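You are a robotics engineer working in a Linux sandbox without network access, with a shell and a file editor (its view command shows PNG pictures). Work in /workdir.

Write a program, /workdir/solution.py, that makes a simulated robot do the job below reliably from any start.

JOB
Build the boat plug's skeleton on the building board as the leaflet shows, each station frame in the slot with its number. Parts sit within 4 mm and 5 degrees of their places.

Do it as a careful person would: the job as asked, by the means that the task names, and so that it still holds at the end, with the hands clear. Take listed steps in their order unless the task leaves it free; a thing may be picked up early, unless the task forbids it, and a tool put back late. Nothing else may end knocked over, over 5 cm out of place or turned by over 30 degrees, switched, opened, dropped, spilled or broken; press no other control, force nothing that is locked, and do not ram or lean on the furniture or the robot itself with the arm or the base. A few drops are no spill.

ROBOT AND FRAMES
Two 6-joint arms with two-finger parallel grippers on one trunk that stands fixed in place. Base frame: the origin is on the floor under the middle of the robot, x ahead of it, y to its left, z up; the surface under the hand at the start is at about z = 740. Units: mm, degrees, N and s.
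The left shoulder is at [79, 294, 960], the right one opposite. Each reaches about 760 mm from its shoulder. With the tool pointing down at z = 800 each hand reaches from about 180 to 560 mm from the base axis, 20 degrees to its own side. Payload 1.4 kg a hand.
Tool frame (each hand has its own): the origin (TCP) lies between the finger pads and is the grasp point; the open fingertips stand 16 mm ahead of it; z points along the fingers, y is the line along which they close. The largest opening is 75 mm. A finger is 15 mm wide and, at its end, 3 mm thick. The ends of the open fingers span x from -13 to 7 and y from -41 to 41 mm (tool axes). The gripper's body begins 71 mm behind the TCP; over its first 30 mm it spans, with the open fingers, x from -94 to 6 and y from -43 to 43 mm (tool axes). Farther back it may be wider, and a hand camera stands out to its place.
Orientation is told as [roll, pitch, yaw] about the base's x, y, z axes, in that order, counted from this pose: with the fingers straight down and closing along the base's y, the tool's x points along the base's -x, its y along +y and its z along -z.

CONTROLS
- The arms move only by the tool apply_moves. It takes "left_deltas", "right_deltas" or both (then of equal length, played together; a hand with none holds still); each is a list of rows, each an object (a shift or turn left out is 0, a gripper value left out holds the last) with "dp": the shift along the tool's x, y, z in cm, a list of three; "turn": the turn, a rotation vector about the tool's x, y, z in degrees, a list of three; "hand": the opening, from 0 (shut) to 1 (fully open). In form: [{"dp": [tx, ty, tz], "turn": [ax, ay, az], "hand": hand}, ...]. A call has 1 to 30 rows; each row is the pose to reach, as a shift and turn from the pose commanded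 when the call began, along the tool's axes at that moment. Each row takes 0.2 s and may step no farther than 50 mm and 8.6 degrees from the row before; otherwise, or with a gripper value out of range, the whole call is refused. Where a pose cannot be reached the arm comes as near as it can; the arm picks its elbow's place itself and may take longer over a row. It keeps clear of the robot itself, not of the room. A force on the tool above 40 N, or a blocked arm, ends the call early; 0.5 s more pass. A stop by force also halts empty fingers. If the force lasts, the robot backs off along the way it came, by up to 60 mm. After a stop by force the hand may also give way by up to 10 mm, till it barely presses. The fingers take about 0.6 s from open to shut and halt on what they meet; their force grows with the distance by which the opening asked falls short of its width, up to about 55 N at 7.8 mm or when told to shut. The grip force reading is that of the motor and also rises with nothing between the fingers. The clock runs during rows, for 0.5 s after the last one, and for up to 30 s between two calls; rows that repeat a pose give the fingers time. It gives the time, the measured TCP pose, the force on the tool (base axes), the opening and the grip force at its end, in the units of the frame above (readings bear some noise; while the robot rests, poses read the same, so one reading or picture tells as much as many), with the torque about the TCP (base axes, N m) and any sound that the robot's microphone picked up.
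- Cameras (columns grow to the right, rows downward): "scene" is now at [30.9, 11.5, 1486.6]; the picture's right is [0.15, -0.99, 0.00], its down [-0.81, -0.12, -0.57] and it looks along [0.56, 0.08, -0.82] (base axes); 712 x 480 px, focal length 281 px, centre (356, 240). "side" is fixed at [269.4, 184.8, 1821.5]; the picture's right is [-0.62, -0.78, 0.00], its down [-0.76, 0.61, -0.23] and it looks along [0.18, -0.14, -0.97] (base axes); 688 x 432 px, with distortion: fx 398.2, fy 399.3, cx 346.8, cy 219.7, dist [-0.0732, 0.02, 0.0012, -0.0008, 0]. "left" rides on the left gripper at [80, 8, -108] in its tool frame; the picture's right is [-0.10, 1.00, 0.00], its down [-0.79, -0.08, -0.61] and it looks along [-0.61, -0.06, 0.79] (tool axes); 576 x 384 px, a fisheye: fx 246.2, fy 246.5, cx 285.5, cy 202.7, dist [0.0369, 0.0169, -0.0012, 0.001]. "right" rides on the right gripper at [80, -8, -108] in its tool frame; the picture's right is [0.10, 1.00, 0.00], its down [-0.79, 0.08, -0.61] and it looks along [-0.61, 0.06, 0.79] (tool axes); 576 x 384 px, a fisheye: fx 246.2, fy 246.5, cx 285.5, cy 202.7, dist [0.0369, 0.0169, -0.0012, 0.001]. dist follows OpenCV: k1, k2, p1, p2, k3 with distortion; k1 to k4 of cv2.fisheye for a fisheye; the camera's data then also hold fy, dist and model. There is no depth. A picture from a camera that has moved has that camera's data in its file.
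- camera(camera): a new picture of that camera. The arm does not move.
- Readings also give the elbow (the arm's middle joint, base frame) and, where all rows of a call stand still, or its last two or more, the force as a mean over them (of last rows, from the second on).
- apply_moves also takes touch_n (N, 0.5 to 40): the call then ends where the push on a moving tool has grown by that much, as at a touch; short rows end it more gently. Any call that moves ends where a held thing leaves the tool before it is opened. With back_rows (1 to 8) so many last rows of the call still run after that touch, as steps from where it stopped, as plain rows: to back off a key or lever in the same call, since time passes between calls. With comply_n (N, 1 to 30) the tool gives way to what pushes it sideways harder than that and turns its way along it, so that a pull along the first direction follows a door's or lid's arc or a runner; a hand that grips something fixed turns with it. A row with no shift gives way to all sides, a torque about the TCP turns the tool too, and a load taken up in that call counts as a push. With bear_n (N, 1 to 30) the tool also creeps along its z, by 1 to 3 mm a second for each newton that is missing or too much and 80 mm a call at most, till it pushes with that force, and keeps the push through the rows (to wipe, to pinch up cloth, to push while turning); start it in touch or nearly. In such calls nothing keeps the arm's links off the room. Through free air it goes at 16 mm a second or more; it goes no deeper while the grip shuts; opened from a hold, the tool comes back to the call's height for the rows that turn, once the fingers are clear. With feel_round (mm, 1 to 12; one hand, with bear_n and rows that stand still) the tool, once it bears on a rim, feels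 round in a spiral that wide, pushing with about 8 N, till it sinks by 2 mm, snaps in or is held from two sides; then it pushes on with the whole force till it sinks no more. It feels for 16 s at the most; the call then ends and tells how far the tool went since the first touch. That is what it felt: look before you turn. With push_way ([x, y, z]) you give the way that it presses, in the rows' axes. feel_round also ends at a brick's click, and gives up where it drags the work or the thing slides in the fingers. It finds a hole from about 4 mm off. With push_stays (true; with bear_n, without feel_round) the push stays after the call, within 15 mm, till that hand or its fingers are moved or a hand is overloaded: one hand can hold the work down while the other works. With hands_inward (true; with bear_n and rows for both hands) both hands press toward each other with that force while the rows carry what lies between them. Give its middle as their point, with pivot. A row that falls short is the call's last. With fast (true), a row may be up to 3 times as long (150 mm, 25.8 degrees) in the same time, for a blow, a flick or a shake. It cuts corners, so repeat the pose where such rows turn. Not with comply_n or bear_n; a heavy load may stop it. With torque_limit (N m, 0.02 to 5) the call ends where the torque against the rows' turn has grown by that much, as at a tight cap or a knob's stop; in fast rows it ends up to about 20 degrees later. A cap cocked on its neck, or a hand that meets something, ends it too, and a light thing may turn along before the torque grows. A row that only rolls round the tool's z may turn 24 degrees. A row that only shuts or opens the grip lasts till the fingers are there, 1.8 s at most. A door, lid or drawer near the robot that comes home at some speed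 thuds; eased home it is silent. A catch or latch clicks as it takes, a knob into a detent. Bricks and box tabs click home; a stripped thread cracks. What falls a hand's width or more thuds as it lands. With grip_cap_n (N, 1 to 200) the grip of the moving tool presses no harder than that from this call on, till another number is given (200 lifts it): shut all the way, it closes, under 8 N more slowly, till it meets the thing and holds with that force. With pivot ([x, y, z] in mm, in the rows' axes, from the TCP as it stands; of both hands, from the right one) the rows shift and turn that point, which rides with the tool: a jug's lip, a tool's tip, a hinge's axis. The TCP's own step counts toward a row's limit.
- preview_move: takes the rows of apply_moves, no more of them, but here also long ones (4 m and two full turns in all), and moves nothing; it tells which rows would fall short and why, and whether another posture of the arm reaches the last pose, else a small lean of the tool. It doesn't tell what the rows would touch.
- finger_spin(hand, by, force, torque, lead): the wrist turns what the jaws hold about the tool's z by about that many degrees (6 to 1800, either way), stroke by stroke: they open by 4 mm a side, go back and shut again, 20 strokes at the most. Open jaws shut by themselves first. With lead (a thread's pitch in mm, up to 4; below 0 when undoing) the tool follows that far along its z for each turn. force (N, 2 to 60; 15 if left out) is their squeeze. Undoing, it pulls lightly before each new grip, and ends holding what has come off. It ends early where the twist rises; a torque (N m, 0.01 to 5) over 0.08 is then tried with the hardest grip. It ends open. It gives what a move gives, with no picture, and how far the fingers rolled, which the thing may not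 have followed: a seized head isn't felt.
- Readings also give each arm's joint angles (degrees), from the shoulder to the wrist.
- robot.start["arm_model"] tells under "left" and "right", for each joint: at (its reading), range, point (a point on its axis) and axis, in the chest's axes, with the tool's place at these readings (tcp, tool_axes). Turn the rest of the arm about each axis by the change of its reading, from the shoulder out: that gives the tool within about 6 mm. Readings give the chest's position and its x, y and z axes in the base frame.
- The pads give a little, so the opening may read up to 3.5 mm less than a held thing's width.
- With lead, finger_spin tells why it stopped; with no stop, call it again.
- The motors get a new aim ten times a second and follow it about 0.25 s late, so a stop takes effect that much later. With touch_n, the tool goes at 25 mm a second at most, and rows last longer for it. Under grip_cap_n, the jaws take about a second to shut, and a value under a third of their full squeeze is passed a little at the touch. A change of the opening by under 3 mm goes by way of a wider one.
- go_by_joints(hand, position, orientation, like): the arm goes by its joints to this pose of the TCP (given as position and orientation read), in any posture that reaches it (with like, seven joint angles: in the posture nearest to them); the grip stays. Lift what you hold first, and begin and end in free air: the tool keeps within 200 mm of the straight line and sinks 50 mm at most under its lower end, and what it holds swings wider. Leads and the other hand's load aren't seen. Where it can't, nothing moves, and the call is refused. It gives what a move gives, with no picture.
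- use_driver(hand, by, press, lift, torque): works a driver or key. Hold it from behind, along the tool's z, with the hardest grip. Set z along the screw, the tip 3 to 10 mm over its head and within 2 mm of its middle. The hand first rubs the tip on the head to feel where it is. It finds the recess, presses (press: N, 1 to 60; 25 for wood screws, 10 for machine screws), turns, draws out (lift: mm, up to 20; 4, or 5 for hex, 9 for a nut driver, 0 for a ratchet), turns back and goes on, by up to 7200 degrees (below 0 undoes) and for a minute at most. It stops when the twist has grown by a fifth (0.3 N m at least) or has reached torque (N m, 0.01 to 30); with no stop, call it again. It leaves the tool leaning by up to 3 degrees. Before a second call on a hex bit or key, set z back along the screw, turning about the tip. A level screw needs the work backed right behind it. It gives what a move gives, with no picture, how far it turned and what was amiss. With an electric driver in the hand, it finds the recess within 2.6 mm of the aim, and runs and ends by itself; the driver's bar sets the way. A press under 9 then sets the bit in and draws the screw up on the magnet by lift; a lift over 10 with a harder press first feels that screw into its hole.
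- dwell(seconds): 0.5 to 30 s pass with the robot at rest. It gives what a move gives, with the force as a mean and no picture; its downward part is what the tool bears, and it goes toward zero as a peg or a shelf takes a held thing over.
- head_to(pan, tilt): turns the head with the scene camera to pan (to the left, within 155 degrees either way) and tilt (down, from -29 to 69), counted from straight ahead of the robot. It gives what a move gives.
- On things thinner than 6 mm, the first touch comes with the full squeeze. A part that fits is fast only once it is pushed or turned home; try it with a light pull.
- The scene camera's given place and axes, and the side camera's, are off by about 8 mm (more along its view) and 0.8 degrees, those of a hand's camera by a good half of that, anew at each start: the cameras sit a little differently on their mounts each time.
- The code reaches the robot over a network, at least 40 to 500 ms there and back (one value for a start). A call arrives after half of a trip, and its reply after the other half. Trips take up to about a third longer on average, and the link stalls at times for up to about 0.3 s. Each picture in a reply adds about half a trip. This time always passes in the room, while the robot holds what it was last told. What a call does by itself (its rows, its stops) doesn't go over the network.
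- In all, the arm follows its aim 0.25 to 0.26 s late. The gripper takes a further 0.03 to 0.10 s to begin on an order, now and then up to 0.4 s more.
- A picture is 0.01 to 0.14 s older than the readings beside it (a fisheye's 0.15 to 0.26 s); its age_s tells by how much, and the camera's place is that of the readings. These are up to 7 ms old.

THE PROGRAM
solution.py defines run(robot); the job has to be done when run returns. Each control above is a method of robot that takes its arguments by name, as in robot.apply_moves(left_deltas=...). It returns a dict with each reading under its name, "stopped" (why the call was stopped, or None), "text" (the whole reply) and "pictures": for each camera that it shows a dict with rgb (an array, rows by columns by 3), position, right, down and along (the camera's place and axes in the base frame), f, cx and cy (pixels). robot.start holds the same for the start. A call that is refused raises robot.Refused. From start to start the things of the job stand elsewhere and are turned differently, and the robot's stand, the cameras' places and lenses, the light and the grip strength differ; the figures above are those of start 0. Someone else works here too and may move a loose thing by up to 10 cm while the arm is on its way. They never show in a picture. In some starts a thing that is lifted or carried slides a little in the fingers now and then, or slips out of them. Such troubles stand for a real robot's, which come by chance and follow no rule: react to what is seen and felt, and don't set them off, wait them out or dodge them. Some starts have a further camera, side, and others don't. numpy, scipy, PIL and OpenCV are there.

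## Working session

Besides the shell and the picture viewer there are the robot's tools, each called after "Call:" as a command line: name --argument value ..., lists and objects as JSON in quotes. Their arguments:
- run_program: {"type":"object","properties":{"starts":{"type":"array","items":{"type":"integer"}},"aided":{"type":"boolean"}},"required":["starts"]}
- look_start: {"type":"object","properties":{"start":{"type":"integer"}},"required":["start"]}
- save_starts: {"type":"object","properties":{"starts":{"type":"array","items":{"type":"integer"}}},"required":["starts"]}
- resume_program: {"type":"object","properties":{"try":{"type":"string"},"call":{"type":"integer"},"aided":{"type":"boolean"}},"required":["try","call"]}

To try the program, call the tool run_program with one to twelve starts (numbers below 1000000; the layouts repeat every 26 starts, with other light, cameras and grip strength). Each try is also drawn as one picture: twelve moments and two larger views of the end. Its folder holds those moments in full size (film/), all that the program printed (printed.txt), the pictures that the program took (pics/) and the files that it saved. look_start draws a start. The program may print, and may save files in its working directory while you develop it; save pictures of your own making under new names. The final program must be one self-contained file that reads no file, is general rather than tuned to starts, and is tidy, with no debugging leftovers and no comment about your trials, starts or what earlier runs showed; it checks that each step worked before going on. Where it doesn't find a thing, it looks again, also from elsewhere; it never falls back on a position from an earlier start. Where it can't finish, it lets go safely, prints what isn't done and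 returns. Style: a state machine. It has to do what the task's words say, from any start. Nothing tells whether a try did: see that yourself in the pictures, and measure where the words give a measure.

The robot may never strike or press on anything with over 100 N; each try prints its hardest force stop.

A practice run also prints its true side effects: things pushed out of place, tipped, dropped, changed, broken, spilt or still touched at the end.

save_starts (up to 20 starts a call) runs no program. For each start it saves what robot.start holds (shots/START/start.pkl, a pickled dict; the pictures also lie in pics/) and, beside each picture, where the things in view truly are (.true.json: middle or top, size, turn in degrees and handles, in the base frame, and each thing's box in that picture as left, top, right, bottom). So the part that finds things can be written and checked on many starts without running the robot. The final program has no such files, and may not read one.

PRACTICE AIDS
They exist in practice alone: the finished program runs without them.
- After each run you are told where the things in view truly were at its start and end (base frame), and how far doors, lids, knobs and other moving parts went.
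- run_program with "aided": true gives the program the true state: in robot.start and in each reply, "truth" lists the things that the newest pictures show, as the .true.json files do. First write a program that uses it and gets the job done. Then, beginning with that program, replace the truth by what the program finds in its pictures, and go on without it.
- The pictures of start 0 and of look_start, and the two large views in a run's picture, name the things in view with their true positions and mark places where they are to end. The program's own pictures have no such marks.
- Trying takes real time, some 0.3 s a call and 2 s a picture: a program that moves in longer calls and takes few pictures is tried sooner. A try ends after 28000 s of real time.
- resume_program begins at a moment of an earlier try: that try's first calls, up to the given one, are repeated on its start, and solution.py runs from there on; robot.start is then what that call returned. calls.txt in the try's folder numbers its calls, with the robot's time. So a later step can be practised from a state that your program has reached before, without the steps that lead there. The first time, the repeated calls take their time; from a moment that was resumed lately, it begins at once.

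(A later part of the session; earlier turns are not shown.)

```bash
cd /workdir && cat src/i_bench.py
```

```text
# ---------------------------------------------------------------------------
# What is known of the table, and the views that keep it up to date
# ---------------------------------------------------------------------------

class Bench:
    """The things on the table. The board, as first seen, sets the frame for all the rest."""

    def __init__(self):
        self.parts = make_parts()
        self.frames = [part for part in self.parts if part.shape in FRAMES]
        self.steps = make_steps(self.parts)
        self.board, self.leaflet, self.area = None, None, None
        self.racks, self.unread_racks = [], []

    def things(self, *without):
        """All that has a known place, as (shape, pose)."""
        things = [(BOARD, self.board), (LEAFLET, self.leaflet), *((RACK, T) for T in self.racks),
                  *((FULL_RACK, T) for T in self.unread_racks),
                  *((part.shape, part.pose) for part in self.parts if part not in without)]
        return [(shape, T) for shape, T in things if T is not None and shape not in without]

    def obstacles(self, *without):
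        return Obstacles(self.things(*without))

    def skeleton(self):
        """The board with the parts that stand fast in it, in its own frame; and all the other things."""
        steps = [step for step in self.steps if step.filled and not step.filled.slender and not step.base]
        return ([(BOARD, SAME)] + [(step.filled.shape, step.place) for step in steps],
                self.things(BOARD, *(step.filled for step in steps)))

    def place(self, step):
        """A step's place in the board's frame."""
        base = next((other.place for other in self.steps if step.base in other.choice), SAME)
        return base @ step.place

    def goal(self, step):
        """Where a step's part has to go, given where its base truly sits."""
        return (step.base.pose if step.base else self.board) @ step.place

    def loose(self):
        """The parts that should stand free on the table."""
        return [part for part in self.parts if not part.seated and not part.slotted
                and (part not in self.frames or len(self.racks) * len(RACK_SLOTS) == len(self.frames))]


class View:
    """A picture from a camera whose pose is known."""

    SPACING, GOOD_SCORE = 1.5, 0.5

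    def __init__(self, bench, picture, camera):
        self.bench, self.picture, self.camera, self.placed = bench, picture, camera, False

    def foreground(self):
        """What rides with the camera, as (shape, pose in the camera)."""
        return []

    def doubt(self, T):
        """The spread that the camera's own uncertainty adds to a pose."""
        return spread_of(1, 1, 1.5, 0.4, 0.4, 0.4)

    def fit(self, bodies, T, spread, others):
        """Fits bodies that lie about at T, among other things; also gives their pose on the table."""
        back = inv(self.camera)
        others = [(shape, back @ B) for shape, B in others] + self.foreground()
        fit = Fit(self.picture, bodies, back @ T, spread + self.doubt(T), others, back[:3, 2], self.SPACING)
        fit.place = self.camera @ fit.pose
        return fit

    def top_view(self, things):
        return TopView(self.picture, self.camera, things + [(shape, self.camera @ T) for shape, T in self.foreground()])

    def fit_part(self, part, T, spread):
        """Fits one part. A slender one is slid along its length if its ends are not where they should be."""
        fits = []
        for distance in sorted(range(-104, 105, 8), key=abs):
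            fit = self.fit([(part.shape, SAME)], nudged(T, part.slide(distance)), spread, self.bench.things(part))
            backing = fit.backing(part.slide(1)) if part.slender and fit.score > 0.35 else 0
            if not fits and not 0 < backing < 0.6:
                return fit
            fits.append((fit.score + 0.5 * backing - abs(distance) / 1000, fit))
        return max(fits, key=lambda f: f[0])[1]

    def fit_standing(self, part, T, shift):
        return self.fit_part(part, T, table_spread(T, shift, shift * (0.5 if part.slender else 2.5)))

    def confirm(self, part):
        """The fit of a part about where it was last seen, or None if it is not there."""
        poses = [part.pose] + ([] if part.shape in FRAMES else [half_turned(part.shape, part.pose)])
        fit = max((self.fit_standing(part, T, 3) for T in poses), key=lambda f: f.score * min(1, f.count / 25))
        return fit if fit.score > self.GOOD_SCORE and fit.count > 15 else None

    def seek(self, part, top_view):
        """The fit of a part wherever the picture shows it, or None."""
        fits = [(overlap, self.fit_standing(part, T, 4)) for overlap, T in top_view.candidates(part.shape, part.colour)]
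        fits = [(overlap + fit.score, fit) for overlap, fit in fits if fit.score > self.GOOD_SCORE and fit.count > 15]
        merit, fit = max(fits, key=lambda f: f[0], default=(0, None))
        return fit if merit > 1.1 else None

    def find(self, parts):
        """Brings these parts' poses up to date; gives back those that the picture does not show."""
        missing = []
        for part in parts:
            fit = self.confirm(part) if part.pose is not None else None
            if fit:
                part.pose = put_down(part.shape, fit.place)
            else:
                missing.append(part)
        for part in sorted(missing, key=lambda p: -np.prod(np.sort(p.shape.high - p.shape.low)[1:])):
            fit = self.seek(part, self.top_view(self.bench.things(*missing)))
            if fit:
                part.pose = put_down(part.shape, fit.place)
                missing.remove(part)
        return missing


class HeadView(View):
    """A picture of the head's camera, placed by the board in it."""

    def __init__(self, bench, link):
        picture = link.picture("scene")
        super().__init__(bench, picture, picture.told)
        poses = [bench.board] if bench.board is not None else [
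            T for _, T in self.top_view([]).candidates(BOARD, "wood", most=2)]
        bodies, others = bench.skeleton()
        fits = [self.fit(bodies, T, table_spread(T, 12, 2), others) for T in poses]
        fit = max(fits, key=lambda f: f.score, default=None)
        if fit and fit.score > (0.8 if bench.board is None else 0.5):
            if bench.board is None:
                bench.board = levelled(fit.place)
            self.camera, self.placed = bench.board @ inv(fit.pose), True

    def doubt(self, T):
        if self.placed:
            return super().doubt(T)
        return spread_at(spread_of(5, 5, 9, 0.6, 0.6, 0.6), inv(self.camera) @ T)

    def find_leaflet(self):
        guess = self.bench.board @ pose((150, 0, 0))
        fit = self.fit([(LEAFLET, SAME)], guess, spread_of(40, 80, 1, 0.5, 0.5, 10), self.bench.things())
        self.bench.leaflet = levelled(fit.place) if fit.score > 0.3 else self.bench.board @ pose((100, 0, 0))

    def find_area(self):
        """The part of the table on which things may be stood: from its near edge to the board."""
        bench = self.bench
        x, y, _ = np.array([carry(T, shape.middle) for shape, T in bench.things(LEAFLET)]).T
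        near = self.top_view([]).near_edge(x.min()) + 15
        bench.area = np.array([(near, y.min() - 70), (bench.board[0, 3] + 60, y.max() + 70)])

    def find_racks(self):
        bench = self.bench
        bodies = [(RACK, SAME)] + [(FRAMES[1], slot) for slot in RACK_SLOTS]
        while len(bench.racks) + len(bench.unread_racks) < len(FRAMES) / len(RACK_SLOTS):
            fits = [self.fit(bodies, T, table_spread(T, 6, 10), bench.things())
                    for _, T in self.top_view(bench.things()).candidates(FULL_RACK, "wood")]
            fit = max(fits, key=lambda f: f.score, default=None)
            if fit is None or fit.score < 0.35:
                return False
            turn = 180 * round(yaw_of(inv(bench.board) @ fit.place) / 180)
            bench.unread_racks.append(nudged(levelled(fit.place), (0, 0, 0, 0, 0, turn)))
        return True


class HandView(View):
    """A picture of a hand's camera. What it shows of fixed things corrects the arm's calibration."""

    SPACING = 2.5

    def __init__(self, bench, arm, neighbour):
        self.arm, self.neighbour = arm, neighbour
        self.calibration, self.posture = arm.calibration, arm.posture
        self.calibration.arrive(self.posture)
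        super().__init__(bench, arm.link.picture(arm.hand), self.calibration.camera(self.posture))

    def gripper(self):
        return [(shape, inv(self.calibration.mount())) for shape in gripper_shapes(round(self.arm.width))]

    def foreground(self):
        shapes = self.gripper() + [(shape, inv(self.camera) @ T) for shape, T in self.neighbour.shapes()]
        return shapes + ([(self.arm.load.shape, self.arm.held)] if self.arm.load else [])

    def sight(self, T):
        return lambda state: inv(self.calibration.camera(self.posture, state)) @ T

    def doubt(self, T):
        if self.placed:
            return spread_of(0.2, 0.2, 0.2, 0.1, 0.1, 0.1)
        return self.calibration.expect(self.sight(T))[2]

    def learn(self, sight, fit):
        self.calibration.learn(sight, fit)
        self.camera = self.calibration.camera(self.posture)

    def learn_from(self, fit):
        """Takes in the fit of a thing on the table; gives where the thing then lies."""
        self.learn(self.sight(self.camera @ fit.guess), fit)
        return self.camera @ fit.pose

    def sight_fingers(self):
        def sight(state):
            return inv(self.calibration.mount(state))

        guess, _, spread = self.calibration.expect(sight)
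        (fingers, _), body = self.gripper()
        fit = Fit(self.picture, [(fingers, SAME)], guess, spread, [body], self.camera[2, :3], 2)
        if fit.score > 0.4:
            self.learn(sight, fit)

    def sight_board(self, pressed=False):
        """Places the camera by the board. An arm that presses is bent, and learns nothing from it."""
        bench = self.bench
        bend = spread_at(spread_of(3, 3, 4, 0.7, 0.7, 0.7), inv(self.camera) @ bench.board) * pressed
        bodies, others = bench.skeleton()
        if self.neighbour.load:
            others.append((self.neighbour.load.shape, self.neighbour.load_pose))
        fit = self.fit(bodies, bench.board, bend, others)
        if fit.score < 0.5 or fit.count < 60:
            return False
        if pressed:
            self.camera, self.placed = bench.board @ inv(fit.pose), True
        else:
            self.learn_from(fit)
        return True

    def sight_load(self):
        """Measures how the load sits in the fingers; tells whether it is seen there.

        A flat part is seen edge-on, which tells little of its place between the pads: there the
        picture overrules what is known only if it plainly shows that the part has slid.
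        """
        arm, back = self.arm, inv(self.camera)
        others = self.gripper() + [(shape, back @ T) for shape, T in self.bench.things()]
        for shift, turn in ((0.15, 0.1) if arm.load.flat else (2, 1.5), (6, 6)):
            fit = Fit(self.picture, [(arm.load.shape, SAME)], arm.held, arm.slack(shift, turn), others, back[:3, 2], 2)
            if fit.score > 0.35:
                arm.held = fit.pose
                return True
        return False

    def sight_neighbours_load(self, T):
        """The pose of the other arm's load, which should lie at T, from its broad side; or None."""
        arm = self.neighbour
        for shift, turn in ((3, 2.5), (8, 8)):
            fit = self.fit_part(arm.load, T, arm.slack(shift, turn))
            if fit.score > 0.5:
                return fit.place
        return None

    def sight_seated(self, part):
        """Measures where a part sits that has only the play of its seat; tells whether it is seen there."""
        spread = spread_of(1, 1.5, 1, *((0.3, 2, 0.3) if part.slender else (1.5, 1.5, 1.5)))
        fit = self.fit([(part.shape, SAME)], part.pose, spread, self.bench.things(part))
        seen = fit.score > 0.45 and fit.count > 20
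        if seen:
            part.pose = fit.place
        return seen

    def read_rack(self, rack):
        """Tells the frames in a rack apart by their outlines."""
        bench = self.bench
        others = [(shape, T) for shape, T in bench.things() if T is not rack]
        bodies = [(RACK, SAME)] + [(FRAMES[1], slot) for slot in RACK_SLOTS]
        place = levelled(self.fit(bodies, rack, table_spread(rack, 2, 1), others).place)
        unknown = [part for part in bench.frames if part.pose is None and not part.seated]
        shapes = [FRAMES[1]] * len(RACK_SLOTS)
        for _ in range(2):
            standing = [(shape, place @ slot) for shape, slot in zip(shapes, RACK_SLOTS)]
            scores = np.array([[self.fit([(part.shape, SAME)], T, table_spread(T, 1, 0.5),
                                         others + [(RACK, place)] + standing[:n] + standing[n + 1:]).score
                                for part in unknown] for n, (_, T) in enumerate(standing)])
            slots, chosen = linear_sum_assignment(scores, maximize=True)
            shapes = [unknown[k].shape for k in chosen]
        if scores[slots, chosen].min() < 0.5:
            return False
        for slot, k in zip(RACK_SLOTS, chosen):
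            unknown[k].pose, unknown[k].slotted = place @ slot, True
        bench.racks.append(place)
        bench.unread_racks = [T for T in bench.unread_racks if T is not rack]
        return True
```

```bash
cd /workdir && cat src/g_plan.py src/f_find.py
```

```text
# ---------------------------------------------------------------------------
# Parts, grips and planning
# ---------------------------------------------------------------------------

X_AXIS, Y_AXIS = np.eye(3)[:2]
PAD = np.array([0.0, 0.0, 9.0])
FULL_OPENING = 75.0
GAPS = (2, 6, 12, 24)
GAP_COSTS = np.array([np.inf, 7, 2.5, 0.5, 0])


class Setback(Exception):
    """Something did not go as planned."""


@dataclasses.dataclass
class Grips:
    """Ways to hold a part: the tool's pose on the part before and after the fingers close."""

    entry: np.ndarray
    hold: np.ndarray
    width: np.ndarray
    opening: np.ndarray
    cost: np.ndarray

    def __getitem__(self, index):
        return Grips(*(field[index] for field in vars(self).values()))

    def __len__(self):
        return len(self.cost)


def grips_at(shape, pinches, angles):
    """Grips round some pinches (point, closing axis, width, cost) that keep the palm off the part."""
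    holds, widths, costs = [], [], []
    for (point, axis, width, cost), sign in itertools.product(pinches, (1, -1)):
        R = np.c_[np.cross(sign * axis, -UP), sign * axis, -UP] @ about(1, np.array(angles))
        holds.append(pose(point - R @ PAD, R))
        widths += [float(width)] * len(R)
        costs += [float(cost)] * len(R)
    holds, widths = np.concatenate(holds), np.array(widths)
    x, y, z = np.moveaxis(carry(inv(holds), shape.cloud(10)), -1, 0)
    touches = (((z < -50) & (x > -102) & (x < 15)) | ((z < -82) & (x > 0) & (x < 108))).any(1)
    return Grips(holds, holds, widths, np.minimum(widths + 22, FULL_OPENING), np.array(costs))[~touches]


def askew(grips, T):
    """Grips that come at a free-standing part a little off square; it turns to the pads as they close."""
    pads = grips.hold[:, :3, :] @ np.r_[PAD, 1]
    upright = np.tile(T[2, :3], (len(grips), 1))
    level = unit(np.cross(grips.hold[:, :3, 1], upright))
    variants = []
    for axes, angle in [(upright, a) for a in (-40, -20, 20, 40)] + [(level, a) for a in (-14, -7, 7, 14)]:
        R = Rotation.from_rotvec(axes * angle, degrees=True).as_matrix()
        entry = pose(pads - (R @ pads[..., None])[..., 0], R) @ grips.hold
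        wider = 0.7 * abs(angle) * (axes is upright)
        variants.append(dataclasses.replace(grips, entry=entry, cost=grips.cost + 3 + abs(angle) / 5,
                                            opening=np.minimum(grips.opening + wider, FULL_OPENING)))
    return Grips(*(np.concatenate(field) for field in zip(*(vars(v).values() for v in variants))))


class Part:
    """A part of the kit. `pose` is where it was last seen; `depth` is how far it goes into its seat."""

    def __init__(self, name, shape, colour, depth, pinches, angles=range(-180, 180, 10)):
        self.name, self.shape, self.colour, self.depth = name, shape, colour, depth
        self.grips = grips_at(shape, pinches, angles)
        self.foot = shape.vertices[shape.vertices[:, 2] < 0.1]
        self.slender, self.flat = shape.high[1] > 100, pinches[0][2] < 20
        self.pose, self.slotted, self.seated = None, False, False

    def slide(self, distance):
        """The step by which a slender part slides along its own length."""
        bend = STRINGER_BEND * (self.shape is STRINGER)
        return np.array([-bend * distance ** 2, distance, 0, 0, 0, math.degrees(2 * bend * distance)])

    def distrust(self, grip):
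        """Makes the grips like this one dearer."""
        self.grips.cost += 3 * (np.abs(self.grips.hold - grip.hold) < (0.2, 0.2, 0.2, 10)).all((1, 2))


def make_parts():
    parts = [Part("bow block", BOW, "green", 17, [((0, -8.1, z), Y_AXIS, 50, 0) for z in (34, 38)]),
             Part("stern block", STERN, "green", 17,
                  [((x, 0, z), Y_AXIS, 30, abs(x) / 10) for x in (0, -20, 20) for z in (36, 44)])]
    for k, shape in enumerate(FRAMES):
        pinches = [((x, 0, z), Y_AXIS, 12, abs(x) / 3) for x in (0, -12, 12, -24, 24) for z in (33, 43)]
        parts.append(Part(f"frame {k + 1}", shape, "wood", 17, pinches))
    stops, leans = np.arange(-124, 125, 4), range(-60, 61, 5)
    pinches = [((-STRINGER_BEND * y * y, y, z), unit(np.array([1, 2 * STRINGER_BEND * y, 0])), 12,
                abs(y) / 20 + (z - 9)) for y in stops for z in (9, 11.5)]
    parts += [Part("stringer", STRINGER, "wood", 31, pinches, leans) for _ in range(2)]
    pinches = [((0, y, z), X_AXIS, 12, abs(y) / 20 + (z - 12) / 3) for y in stops for z in (12, 17) if abs(y) + 8 * z < 230]
    return parts + [
        Part("keel batten", BATTEN, "red", 28, pinches, leans),
        Part("rudder", RUDDER, "blue", 12, [((0, y, z), X_AXIS, 12, abs(y) / 8) for y in (3, 8) for z in (18, 26)]),
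        Part("fin", FIN, "red", 12, [((0, y, z), X_AXIS, 12, abs(y) / 8) for y in (0, -12, 12, 24) for z in (22, 32)])]


@dataclasses.dataclass
class Step:
    """A place to fill with one of some parts. It is told in the frame of the board, or of `base`."""

    choice: list
    place: np.ndarray
    base: Part = None
    filled: Part = None


def make_steps(parts):
    """The leaflet's steps in their order."""
    bow, stern, *frames, first, second, batten, rudder, fin = parts
    notch = SLOT_FLOOR + SIDE_NOTCH
    return [Step([bow], pose((0, BOW_POCKET, SLOT_FLOOR))), Step([stern], pose((0, STERN_POCKET, SLOT_FLOOR))),
            *(Step([frame], pose((0, y, SLOT_FLOOR))) for frame, y in zip(frames, STATIONS)),
            Step([first, second], pose((55.9, -1.3, notch), (0, 0, -2.97))),
            Step([first, second], pose((-55.9, -1.3, notch), (0, 0, 182.97))),
            Step([batten], pose((0, 0, SLOT_FLOOR + KEEL_NOTCH))),
            Step([rudder], pose((0, np.mean(RUDDER_PINS), 14)), batten),
            Step([fin], pose((0, np.mean(FIN_PINS), 28)), batten)]


class Obstacles:
    """Height maps of what stands on the table, grown by each of the gaps."""

    def __init__(self, things):
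        top = np.zeros(GRID_SIZE, np.float32)
        for shape, T in things:
            points = carry(T, shape.cloud(1.5 if shape is not LEAFLET else 4))
            np.maximum.at(top, cells(points), points[:, 2].astype(np.float32))
        self.heights = np.dstack([grown(top, gap) + gap for gap in GAPS])

    def room(self, points, floor=TABLE + 0.9):
        """For each cloud of points, how many of the gaps it keeps."""
        clear = (points[..., 2:] > self.heights[cells(points)]).all(-2).sum(-1)
        return clear * (points[..., 2].min(-1) > floor)


def body_room(points):
    """As Obstacles.room, for the robot's own deck and the feet of its arms."""
    x, y, z = points[..., 0], np.abs(points[..., 1]), points[..., 2]
    deck = np.maximum.reduce([x - 166, y - 436, z - 852])
    feet = np.maximum(np.hypot(x - 60, y - 300) - 62, z - 1040)
    return np.searchsorted(GAPS, np.minimum(deck, feet).min(-1))


def hover_height(part, T, tools):
    """How far the tool rises from a grip to have its tips above the part, or the part out of its seat."""
    top = carry(T, part.shape.vertices)[:, 2].max()
    return np.maximum(top - tools[..., 2, :] @ (0, 0, 16, 1) + 16, part.depth + 14)


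def reach_costs(calibration, part, T, tools):
    """What it costs the arm to come down on these tool poses; infinite where it cannot."""
    lifted = tools.copy()
    lifted[..., 2, 3] += hover_height(part, T, tools)
    margin = np.minimum(calibration.joints(tools)[1], calibration.joints(lifted)[1] + 2)
    lean = np.degrees(np.arccos(np.clip(-tools[..., 2, 2], -1, 1)))
    gaze = np.degrees(np.arccos(np.clip(-(tools @ calibration.nominal)[..., 2, 2], -1, 1)))
    cost = 0.4 * np.maximum(14 - margin, 0) + 0.03 * lean + 0.3 * np.maximum(lean - 42, 0) + 0.08 * np.maximum(gaze - 52, 0)
    return np.where((margin > 3) & (lean < 82), cost, np.inf)


def grip_costs(calibration, part, T, tools, openings, obstacles):
    """Reach costs, with those of tight room round the open gripper."""
    cost = reach_costs(calibration, part, T, tools)
    for opening in np.unique(openings[np.isfinite(cost)]):
        cloud = gripper_cloud(opening)
        chosen = np.flatnonzero(np.isfinite(cost) & (openings == opening))
        for some in np.array_split(chosen, 1 + len(chosen) // 200):
            as_read = forward(calibration.side, calibration.joints(tools[some])[0])
            cost[some] += GAP_COSTS[obstacles.room(carry(tools[some], cloud))]
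            cost[some] += GAP_COSTS[body_room(carry(as_read, cloud))] / 2
    return cost


@dataclasses.dataclass
class Plan:
    """One move of a part: to its place, or to a spot on the table from which it can get there."""

    cost: float
    hand: str
    part: Part
    grip: Grips
    target: np.ndarray
    final: bool


class Planner:
    """Chooses the hand and grip for a part and, where one grip will not do, a spot to change grips."""

    RELAY_COST = 14

    def __init__(self, calibrations, part, goal, obstacles, area):
        self.calibrations, self.part, self.goal = calibrations, part, goal
        self.obstacles, self.area = obstacles, area

    def leaving(self, hand, grips, T):
        return grip_costs(self.calibrations[hand], self.part, T, T @ grips.hold,
                          np.minimum(grips.width + 12, FULL_OPENING), self.obstacles)

    def taking(self, hand, grips, T):
        return grips.cost + grip_costs(self.calibrations[hand], self.part, T, T @ grips.entry,
                                       grips.opening, self.obstacles)

    def plan(self, hands=tuple(SIDES)):
        """The cheapest plan from where the part lies, or None."""
        part = self.part
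        best = self.onward({hand: (part.grips, self.taking(hand, part.grips, part.pose)) for hand in hands})
        if (best is None or best.cost > 2.5 * self.RELAY_COST) and not part.slotted:
            grips = askew(part.grips[::3 if part.slender else 1], part.pose)
            other = self.onward({hand: (grips, self.taking(hand, grips, part.pose)) for hand in hands})
            best = min(filter(None, (best, other)), key=lambda p: p.cost, default=None)
        return best

    def put_back(self, hand, grip):
        """The cheapest plan to stand the part, held by this grip, on the table; or None."""
        plans = self.relays({hand: (grip[None], np.zeros(1))})
        return min((p for p in plans if np.isfinite(p.cost)), key=lambda p: p.cost, default=None)

    def onward(self, takings):
        """The cheapest plan that starts with one of these grips, given for each hand with their costs."""
        takings = {hand: (grips[np.isfinite(cost)], cost[np.isfinite(cost)])
                   for hand, (grips, cost) in takings.items() if np.isfinite(cost).any()}
        plans = []
        for hand, (grips, cost) in takings.items():
            cost = cost + self.leaving(hand, grips, self.goal)
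            plans.append(Plan(cost.min(), hand, self.part, grips[cost.argmin()], self.goal, True))
        if plans and min(p.cost for p in plans) > self.RELAY_COST + 4:
            plans += self.relays(takings)
        return min((p for p in plans if np.isfinite(p.cost)), key=lambda p: p.cost, default=None)

    def spots(self):
        """Upright poses of the part on free table, with the cost of tight room."""
        (x0, y0), (x1, y1) = self.area
        shape = self.part.shape
        grid = np.stack(np.meshgrid(np.arange(x0, x1, 10), np.arange(y0, y1, 20), np.arange(0, 360, 15)), -1).reshape(-1, 3)
        poses = pose(np.c_[grid[:, :2], np.full(len(grid), TABLE)], about(2, grid[:, 2] + yaw_of(self.goal)))
        corners = carry(poses, list(itertools.product(*zip(shape.low, shape.high))))[..., :2]
        poses = poses[((corners > (x0, y0)) & (corners < (x1, y1))).all((1, 2))]
        poses = np.random.default_rng(0).permutation(poses)[:5000]
        room = np.concatenate([self.obstacles.room(carry(some, shape.cloud(10)), 0)
                               for some in np.array_split(poses, 20)])
        return poses[room > 1], 1.5 * GAP_COSTS[room[room > 1]]

    @staticmethod
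    def shortlist(grips, cost, count=18):
        """The cheapest grips, mixed from those that face one way and the other."""
        facing = np.round(grips.hold[:, :3, 1] * 0.8) @ (1, 3, 9) + 27 * np.round(grips.hold[:, :3, 2] * 1.3) @ (1, 5, 25)
        order = np.argsort(cost)
        rank = np.array([np.sum(facing[order[:n]] == facing[k]) for n, k in enumerate(order[:600])])
        chosen = order[:600][np.argsort(cost[order[:600]] + 0.8 * rank)[:count]]
        chosen = chosen[np.isfinite(cost[chosen])]
        return grips[chosen], cost[chosen]

    def relays(self, takings):
        part, (spots, spot_cost) = self.part, self.spots()
        firsts = {hand: self.shortlist(*taking) for hand, taking in takings.items()}
        seconds = {hand: self.shortlist(part.grips, part.grips.cost + self.leaving(hand, part.grips, self.goal))
                   for hand in SIDES}
        seconds = {hand: choice for hand, choice in seconds.items() if len(choice[1])}
        if not seconds or not len(spots):
            return []
        rough = spot_cost + sum(
            np.min([(cost + reach_costs(self.calibrations[hand], part, spots[0], spots[:, None] @ grips.hold)).min(1)
                    for hand, (grips, cost) in choices.items()], 0) for choices in (firsts, seconds))
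        plans = []
        for n in np.argsort(rough)[:60]:
            if not np.isfinite(rough[n]) or (plans and rough[n] + self.RELAY_COST > min(p.cost for p in plans)):
                break
            rest = min((cost - grips.cost + self.taking(hand, grips, spots[n])).min()
                       for hand, (grips, cost) in seconds.items())
            for hand, (grips, cost) in firsts.items():
                cost = cost + self.leaving(hand, grips, spots[n]) + rest + spot_cost[n] + self.RELAY_COST
                plans.append(Plan(cost.min(), hand, part, grips[cost.argmin()], spots[n], False))
        return plans


# ---------------------------------------------------------------------------
# Finding things on the table by colour and silhouette
# ---------------------------------------------------------------------------

CELL = 2.0
GRID_CORNER, GRID_SIZE = np.array([-20.0, -800.0]), (500, 800)
GRID = np.dstack([np.moveaxis(np.indices(GRID_SIZE), 0, -1) * CELL + GRID_CORNER, np.full(GRID_SIZE, TABLE)])
HUES = {"wood": (-7, 32, 0.14), "red": (-50, -10, 0.22), "green": (98, 150, 0.17), "blue": (165, 205, 0.25)}


def cells(points):
    index = np.round((points[..., :2] - GRID_CORNER) / CELL).astype(int)
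    return np.clip(index[..., 0], 0, GRID_SIZE[0] - 1), np.clip(index[..., 1], 0, GRID_SIZE[1] - 1)


def grown(image, radius):
    return cv2.dilate(image, np.ones((2 * int(radius / CELL) + 1,) * 2, np.uint8))


def resting(shape, attitude, x, y, yaw):
    """The pose of a shape that lies on the table with its middle over (x, y)."""
    R = rot([0, 0, yaw]) @ attitude
    middle = R @ shape.middle
    return pose((x - middle[0], y - middle[1], TABLE - (shape.vertices @ R[2]).min()), R)


def put_down(shape, T):
    """The pose nearest to T in which the shape rests upright on the table."""
    return resting(shape, np.eye(3), *carry(T, shape.middle)[:2], yaw_of(T))


def half_turned(shape, T):
    middle = carry(T, shape.middle)
    return pose(middle, (0, 0, 180)) @ shifted(T, -middle)


class TopView:
    """A picture redrawn on the plane of the table, without the known things in it."""

    def __init__(self, picture, camera, known=()):
        self.eye = camera[:3, 3]
        points = carry(inv(camera), GRID)
        self.tones = cv2.remap(picture.tones, picture.project(points).astype(np.float32), None, cv2.INTER_LINEAR)
        hidden = np.zeros(GRID_SIZE, np.uint8)
        for shape, T in known:
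            self.paint(hidden, shape, T)
        self.seen = picture.shows(points, 2) & (grown(hidden, 4) == 0)
        sample = self.tones[self.seen & (np.abs(GRID[..., 0] - 470) < 230) & (np.abs(GRID[..., 1]) < 580)]
        if len(sample) > 100:
            sample = sample[sample[:, 0] > np.percentile(sample[:, 0], 75) - 0.7]
            self.tones -= np.median(sample[sample[:, 1] < np.percentile(sample[:, 1], 70)], 0)
        self.tint = np.hypot(self.tones[..., 1], self.tones[..., 2])
        self.hue = (np.degrees(np.arctan2(self.tones[..., 2], self.tones[..., 1])) + 90) % 360 - 90
        self.seen &= (self.tones[..., 0] > -0.6) | (self.tint > 0.25)

    def paint(self, mask, shape, T, corner=(0, 0)):
        V = carry(T, shape.vertices)
        spots = self.eye + (V - self.eye) * (self.eye[2] - TABLE) / np.maximum(self.eye[2] - V[:, 2:], 10)
        spots = np.round(8 * ((spots[:, :2] - GRID_CORNER) / CELL - corner)[:, ::-1]).astype(np.int32)
        facing = ((shape.anchors - carry(inv(T), self.eye)) * shape.normals).sum(1) < 0
        for triangle in spots[shape.triangles[facing[shape.triangles[:, 3]], :3]]:
            cv2.fillConvexPoly(mask, triangle, 1, shift=3)
        return mask

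    def near_edge(self, start):
        """The x at which the table ends, going toward the robot from `start`; at most 80 mm from there."""
        profile = np.median(self.tones[:, np.abs(GRID[0, :, 1]) < 500], 1)
        change, x = np.linalg.norm((profile[6:] - profile[:-6]) * (1, 2, 2), axis=1), GRID[3:-3, 0, 0]
        edges = x[(change > 0.25) & (x < start) & (x > start - 80)]
        return edges.max() if len(edges) else start - 15

    def blobs(self, colour, least):
        low, high, tint = HUES[colour]
        tint = np.where(self.tones[..., 0] > 0.25, 0.6 * tint, tint - 0.1 * np.minimum(self.tones[..., 0], 0))
        mask = (self.seen & (self.tint > tint) & (self.hue > low) & (self.hue < high)).astype(np.uint8)
        mask = cv2.morphologyEx(mask, cv2.MORPH_CLOSE, np.ones((3, 3), np.uint8))
        count, labels, stats, _ = cv2.connectedComponentsWithStats(mask)
        return [np.argwhere(labels == n) for n in range(1, count) if stats[n, 4] * CELL ** 2 >= least]

    def candidates(self, shape, colour, attitudes=(np.eye(3),), most=4):
        """Poses of the shape on the table that explain a blob of its colour: (overlap, pose), best first."""
        size = np.sort(shape.high - shape.low)
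        found = []
        for blob in self.blobs(colour, 0.3 * size[0] * size[2] * min(1, 20 / size[0])):
            middle = blob.mean(0)
            spreads, axes = np.linalg.eigh(np.cov(blob.T))
            if not 0.06 * size[2] < CELL * math.sqrt(spreads[1]) < size[2]:
                continue
            corner = np.maximum(blob.min(0) - int(size[2] / 3), 0)
            seen = self.seen[tuple(slice(a, b) for a, b in zip(corner, blob.max(0) + int(size[2] / 3)))]
            wanted = np.zeros(seen.shape, bool)
            wanted[tuple((blob - corner).T)] = True
            lengthwise = math.degrees(math.atan2(axes[1, 1], axes[0, 1]))
            for attitude in attitudes:
                span = np.ptp(shape.vertices @ attitude.T, axis=0)
                for turn in range(0, 360, 180 if size[2] > 250 else 20):
                    yaw = lengthwise + turn - 90 * (span[1] > span[0])
                    spot = GRID_CORNER + CELL * middle
                    spot += (self.eye[:2] - spot) * span[2] / 2 / (self.eye[2] - TABLE)
                    for _ in range(3):
                        T = resting(shape, attitude, *spot, yaw)
                        drawn = (self.paint(np.zeros(seen.shape, np.uint8), shape, T, corner) > 0) & (seen | wanted)
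                        if not drawn.any():
                            break
                        spot = spot + 0.85 * CELL * (middle - corner - np.argwhere(drawn).mean(0))
                    found.append(((drawn & wanted).sum() / (drawn | wanted).sum(), T))
        return [f for f in sorted(found, key=lambda f: -f[0])[:most] if f[0] > 0.35]


def table_spread(T, shift, yaw, lift=0.3, tilt=0.3):
    """The spread, along T's own axes, of a thing that rests on something level."""
    axes = np.kron(np.eye(2), T[:3, :3].T)
    return axes @ spread_of(shift, shift, lift, tilt, tilt, yaw) @ axes.T


def spread_at(spread, T):
    """The spread of a frame, told for the pose T that rides in it."""
    J = np.array([between(T, nudged(np.eye(4), 0.01 * e) @ T) for e in np.eye(6)]).T / 0.01
    return J @ spread @ J.T


def levelled(T, height=TABLE):
    return pose((T[0, 3], T[1, 3], height), (0, 0, yaw_of(T)))
```

```bash
cd /workdir && cat src/a_geom.py src/b_mesh.py src/c_parts.py
```

```text
import contextlib
import copy
import dataclasses
import functools
import itertools
import math

import cv2
import numpy as np
from scipy.optimize import linear_sum_assignment
from scipy.spatial.transform import Rotation

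# ---------------------------------------------------------------------------
# Poses (4 x 4 matrices, mm and degrees)
# ---------------------------------------------------------------------------

DOWN = np.diag([-1.0, 1.0, -1.0])
UP = np.array([0.0, 0.0, 1.0])
SAME = np.eye(4)


def unit(v):
    return v / (np.linalg.norm(v, axis=-1, keepdims=True) + 1e-12)


def rot(vector):
    return cv2.Rodrigues(np.radians(np.asarray(vector, float)))[0]


def rotvec(matrix):
    return np.degrees(Rotation.from_matrix(matrix[:3, :3]).as_rotvec())


def pose(position=(0, 0, 0), turn=(0, 0, 0)):
    """A pose from a position and a rotation vector or matrix; or a stack of them."""
    T = np.zeros(np.shape(position)[:-1] + (4, 4))
    T[..., :3, :3] = rot(turn) if np.ndim(turn) == 1 else turn
    T[..., :3, 3] = position
    T[..., 3, 3] = 1
    return T


def inv(T):
    return np.linalg.inv(T)


def carry(T, points):
    """Points moved by a pose, or by each of a stack of poses."""
    moved = np.asarray(points, float) @ np.swapaxes(T[..., :3, :3], -1, -2)
    return moved + (T[:3, 3] if T.ndim == 2 else T[..., None, :3, 3])


def nudged(T, step):
    """T shifted and turned along its own axes."""
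    return T @ pose(step[:3], step[3:])


def between(A, B):
    """The step, along A's axes, that nudges A to B."""
    D = inv(A) @ B
    return np.r_[D[:3, 3], rotvec(D)]


def shifted(T, shift):
    return pose(shift) @ T


def yaw_of(T):
    return math.degrees(math.atan2(T[1, 0] - T[0, 1], T[0, 0] + T[1, 1]))


def tilt_of(T):
    return math.degrees(math.acos(np.clip(T[2, 2], -1, 1)))


# ---------------------------------------------------------------------------
# Solids
# ---------------------------------------------------------------------------

COLOURS = {
    "table": (135, 145, 150), "pine": (228, 200, 152), "pit": (160, 140, 106),
    "brown": (190, 132, 78), "green": (105, 195, 150), "mahogany": (150, 72, 56),
    "red": (190, 52, 44), "blue": (48, 92, 175), "steel": (200, 200, 200),
    "black": (52, 52, 52), "paper": (235, 238, 235),
}


def triangulate(points):
    """Ear clipping of a flat polygon; gives triples of indices."""
    normal = np.cross(points, np.roll(points, -1, 0)).sum(0)
    left, triangles = list(range(len(points))), []
    while len(left) > 3:
        for k in range(len(left)):
            ear = [left[k - 1], left[k], left[(k + 1) % len(left)]]
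            a, b, c = points[ear]
            rest = points[[i for i in left if i not in ear]]
            inside = np.all([np.cross(v - u, rest - u) @ normal > -1e-6
                             for u, v in ((a, b), (b, c), (c, a))], 0)
            if np.cross(b - a, c - b) @ normal > 0 and not inside.any():
                break
        triangles.append(ear)
        left.pop(k)
    return triangles + [left]


def box(x, y, z, colour):
    return [[(x[0], y[0], h), (x[1], y[0], h), (x[1], y[1], h), (x[0], y[1], h)] for h in z], colour


def plate(outline, across, thickness, colour):
    """An upright plate; `across` is the axis (0 or 1) of its thickness."""
    return [[(t, u, z) if across == 0 else (u, t, z) for u, z in outline]
            for t in (-thickness / 2, thickness / 2)], colour


class Shape:
    """A union of solids, each a stack of rings with a colour."""

    def __init__(self, solids):
        vertices, faces, colours = [], [], []
        for rings, colour in solids:
            rings = np.array(rings, float)
            area = np.cross(rings[0], np.roll(rings[0], -1, 0)).sum(0)
            if area @ (rings[1] - rings[0]).mean(0) < 0:
                rings = rings[:, ::-1]
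            index = len(vertices) + np.arange(rings[..., 0].size).reshape(rings.shape[:2])
            vertices += list(rings.reshape(-1, 3))
            own = [list(index[0, ::-1]), list(index[-1])]
            for a, b in zip(index, index[1:]):
                own += [[a[k - 1], a[k], b[k], b[k - 1]] for k in range(len(a))]
            faces += own
            colours += [np.log(COLOURS[colour])] * len(own)
        self.vertices = V = np.array(vertices)
        self.normals = unit(np.array([np.cross(V[f], np.roll(V[f], -1, 0)).sum(0) for f in faces]))
        self.anchors = np.array([V[f].mean(0) for f in faces])
        self.colours = np.array(colours)
        triangles, sides = [], {}
        for n, f in enumerate(faces):
            parts = triangulate(V[f]) if len(f) > 4 else [(0, 1, 2), (0, 2, 3)][:len(f) - 2]
            triangles += [[f[i] for i in t] + [n] for t in parts]
            for k in range(len(f)):
                sides.setdefault(tuple(sorted((f[k - 1], f[k]))), []).append(n)
        self.triangles = np.array(triangles)
        self.edges = np.array([[*ends, *pair] for ends, pair in sides.items()])
        self.sharp = (self.normals[self.edges[:, 2]] * self.normals[self.edges[:, 3]]).sum(1) < 0.8
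        self.low, self.high = V.min(0), V.max(0)
        self.middle = (self.low + self.high) / 2

    @functools.lru_cache(None)
    def cloud(self, spacing):
        """Points on the surface, about so far apart."""
        points = [self.vertices]
        for a, b, c in self.vertices[self.triangles[:, :3]]:
            n = 1 + int(max(np.linalg.norm([b - a, c - b, a - c], axis=1)) / spacing)
            i, j = np.triu_indices(n + 1)
            points.append(a + np.outer(i, b - a) / n + np.outer(j - i, c - a) / n)
        points = np.concatenate(points)
        first = np.unique(np.round(points / spacing) @ (1e8, 1e4, 1), return_index=True)[1]
        return points[np.union1d(first, np.arange(len(self.vertices)))]


# ---------------------------------------------------------------------------
# The kit. Each part's own axes are those of the board when it is in its place: y runs from
# the bow to the stern, z is up, and the origin lies in the middle of the part's foot.
# ---------------------------------------------------------------------------

TABLE = 740.0
SLOT_FLOOR, BOARD_TOP = 17.6, 34.3
RACK_FLOOR, RACK_TOP, RACK_PITCH = 9.0, 23.3, 50.0
SHOULDER, SIDE_NOTCH, KEEL_NOTCH = 19.0, 40.9, 52.9
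STATIONS = 135.0 - 54.0 * np.arange(6)
FRAME_SIZES = ((66.7, 66.7), (74.8, 73.4), (77.4, 80.7), (74.7, 80.7), (66.2, 76.7), (52.4, 70.4))
BOW_POCKET, STERN_POCKET = -185.0, 183.0
FIN_PINS, RUDDER_PINS, PIN_HEIGHT = (-25.0, 15.0), (134.6, 152.5), 12.0
STRINGER_BEND = 9.55e-4


def hull_section(half_width, height, angles):
    """Points (x, z) of the superellipse that all sections of the hull follow."""
    power = 2 / 2.54
    return np.c_[half_width * np.sign(np.cos(angles)) * np.abs(np.cos(angles)) ** power,
                 SHOULDER + (height - SHOULDER) * np.abs(np.sin(angles)) ** power]


def frame_shape(k):
    half_width, height = FRAME_SIZES[k]
    from_widest = abs(STATIONS[k] - 27)
    notch, gap = 56.65 - 9.6e-4 * from_widest ** 2, 13.8 + 0.026 * from_widest
    outer, inner, keel = (math.acos((x / half_width) ** 1.27) for x in (notch + gap / 2, notch - gap / 2, 6.75))
    half = [(30, 0), (30, SHOULDER), *hull_section(half_width, height, np.linspace(0, outer, 5)),
            (notch + gap / 2, SIDE_NOTCH), (notch - gap / 2, SIDE_NOTCH),
            *hull_section(half_width, height, np.linspace(inner, keel, 5)), (6.75, KEEL_NOTCH)]
    return Shape([plate(half + [(-x, z) for x, z in half[::-1]], 1, 12, "brown")])


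def block_shape(sections, tenon):
    rings = [[(x, y, z) for x, z in hull_section(half_width, height, np.linspace(0, math.pi, 15))]
             for y, half_width, height in sections]
    return Shape([(rings, "green"), box((-tenon[0], tenon[0]), (-tenon[1], tenon[1]), (0, SHOULDER), "green")])


def stringer_shape():
    return Shape([([[(x - STRINGER_BEND * y * y, y, z) for x, z in ((-6.15, 0), (6.15, 0), (6.15, 14), (-6.15, 14))]
                    for y in np.linspace(-165.4, 165.4, 13)], "pine")])


def batten_shape():
    profile = [(166.5, 0), (-166.5, 0), (-166.5, 14), (-48.5, 28), (41, 28), (121.5, 14), (166.5, 14)]
    corners = np.arange(6) * math.pi / 3
    pins = [([[(2.6 * math.cos(a), y + 2.6 * math.sin(a), z) for a in corners] for z in (foot, foot + PIN_HEIGHT)],
             "steel") for places, foot in ((FIN_PINS, 28), (RUDDER_PINS, 14)) for y in places]
    return Shape([plate(profile, 0, 12, "mahogany")] + pins)


def blade_shape(half_length, top_front, height, colour):
    outline = [(half_length, 0), (-half_length, 0), (-half_length, 13.7), (top_front, height), (half_length, height)]
    return Shape([plate(outline, 0, 12, colour)])


def board_shape():
    wall, levels = 41.9, (SLOT_FLOOR, BOARD_TOP)
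    solids = [box((-74.8, 74.4), (-234.7, 234.7), (0, SLOT_FLOOR), "pine"),
              box((-40, 40), (-217, 213), (1, SLOT_FLOOR + 0.05), "pit")]
    holes = [(BOW_POCKET, 17.4, 14.35), *((y, 6.32, 30.25) for y in STATIONS[::-1]), (STERN_POCKET, 15.45, 25.3)]
    reached = -219
    for y, half_length, half_width in holes:
        along = (y - half_length, y + half_length)
        solids += [box((-wall, wall), (reached, along[0]), levels, "pine"),
                   box((-wall, -half_width), along, levels, "pine"), box((half_width, wall), along, levels, "pine")]
        reached = along[1]
    return Shape(solids + [box((-wall, wall), (reached, 215), levels, "pine")])


BOARD = board_shape()
RACK = Shape([box((-54.9, 54.9), (-74.8, 74.8), (0, 8.4), "pit"), box((-41.7, 41.7), (-70.5, 70.5), (8.4, RACK_TOP), "pit")])
FULL_RACK = Shape([box((-55, 55), (-75, 75), (0, 12), "pit"),
                   plate([(70, 25), (70, 55), (40, 82), (-40, 82), (-70, 55), (-70, 25)], 1, 112, "brown")])
RACK_SLOTS = [pose((0, y, RACK_FLOOR)) for y in (-RACK_PITCH, 0, RACK_PITCH)]
LEAFLET = Shape([plate([(0, 0), (134, 265), (137, 264), (3, 0)], 1, 420, "paper")])
FRAMES = [frame_shape(k) for k in range(6)]
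STERN = block_shape(((-15.1, 57.1, 67), (15.1, 49.9, 62)), (25, 15))
BOW = block_shape(((17, 36.9, 67.2), (0.3, 30.1, 64.4), (-16.5, 21.1, 58.6), (-33.2, 9.9, 49.6)), (13.8, 17))
STRINGER, BATTEN = stringer_shape(), batten_shape()
FIN, RUDDER = blade_shape(35.9, -11.9, 55, "red"), blade_shape(18.9, -2.7, 42, "blue")
```

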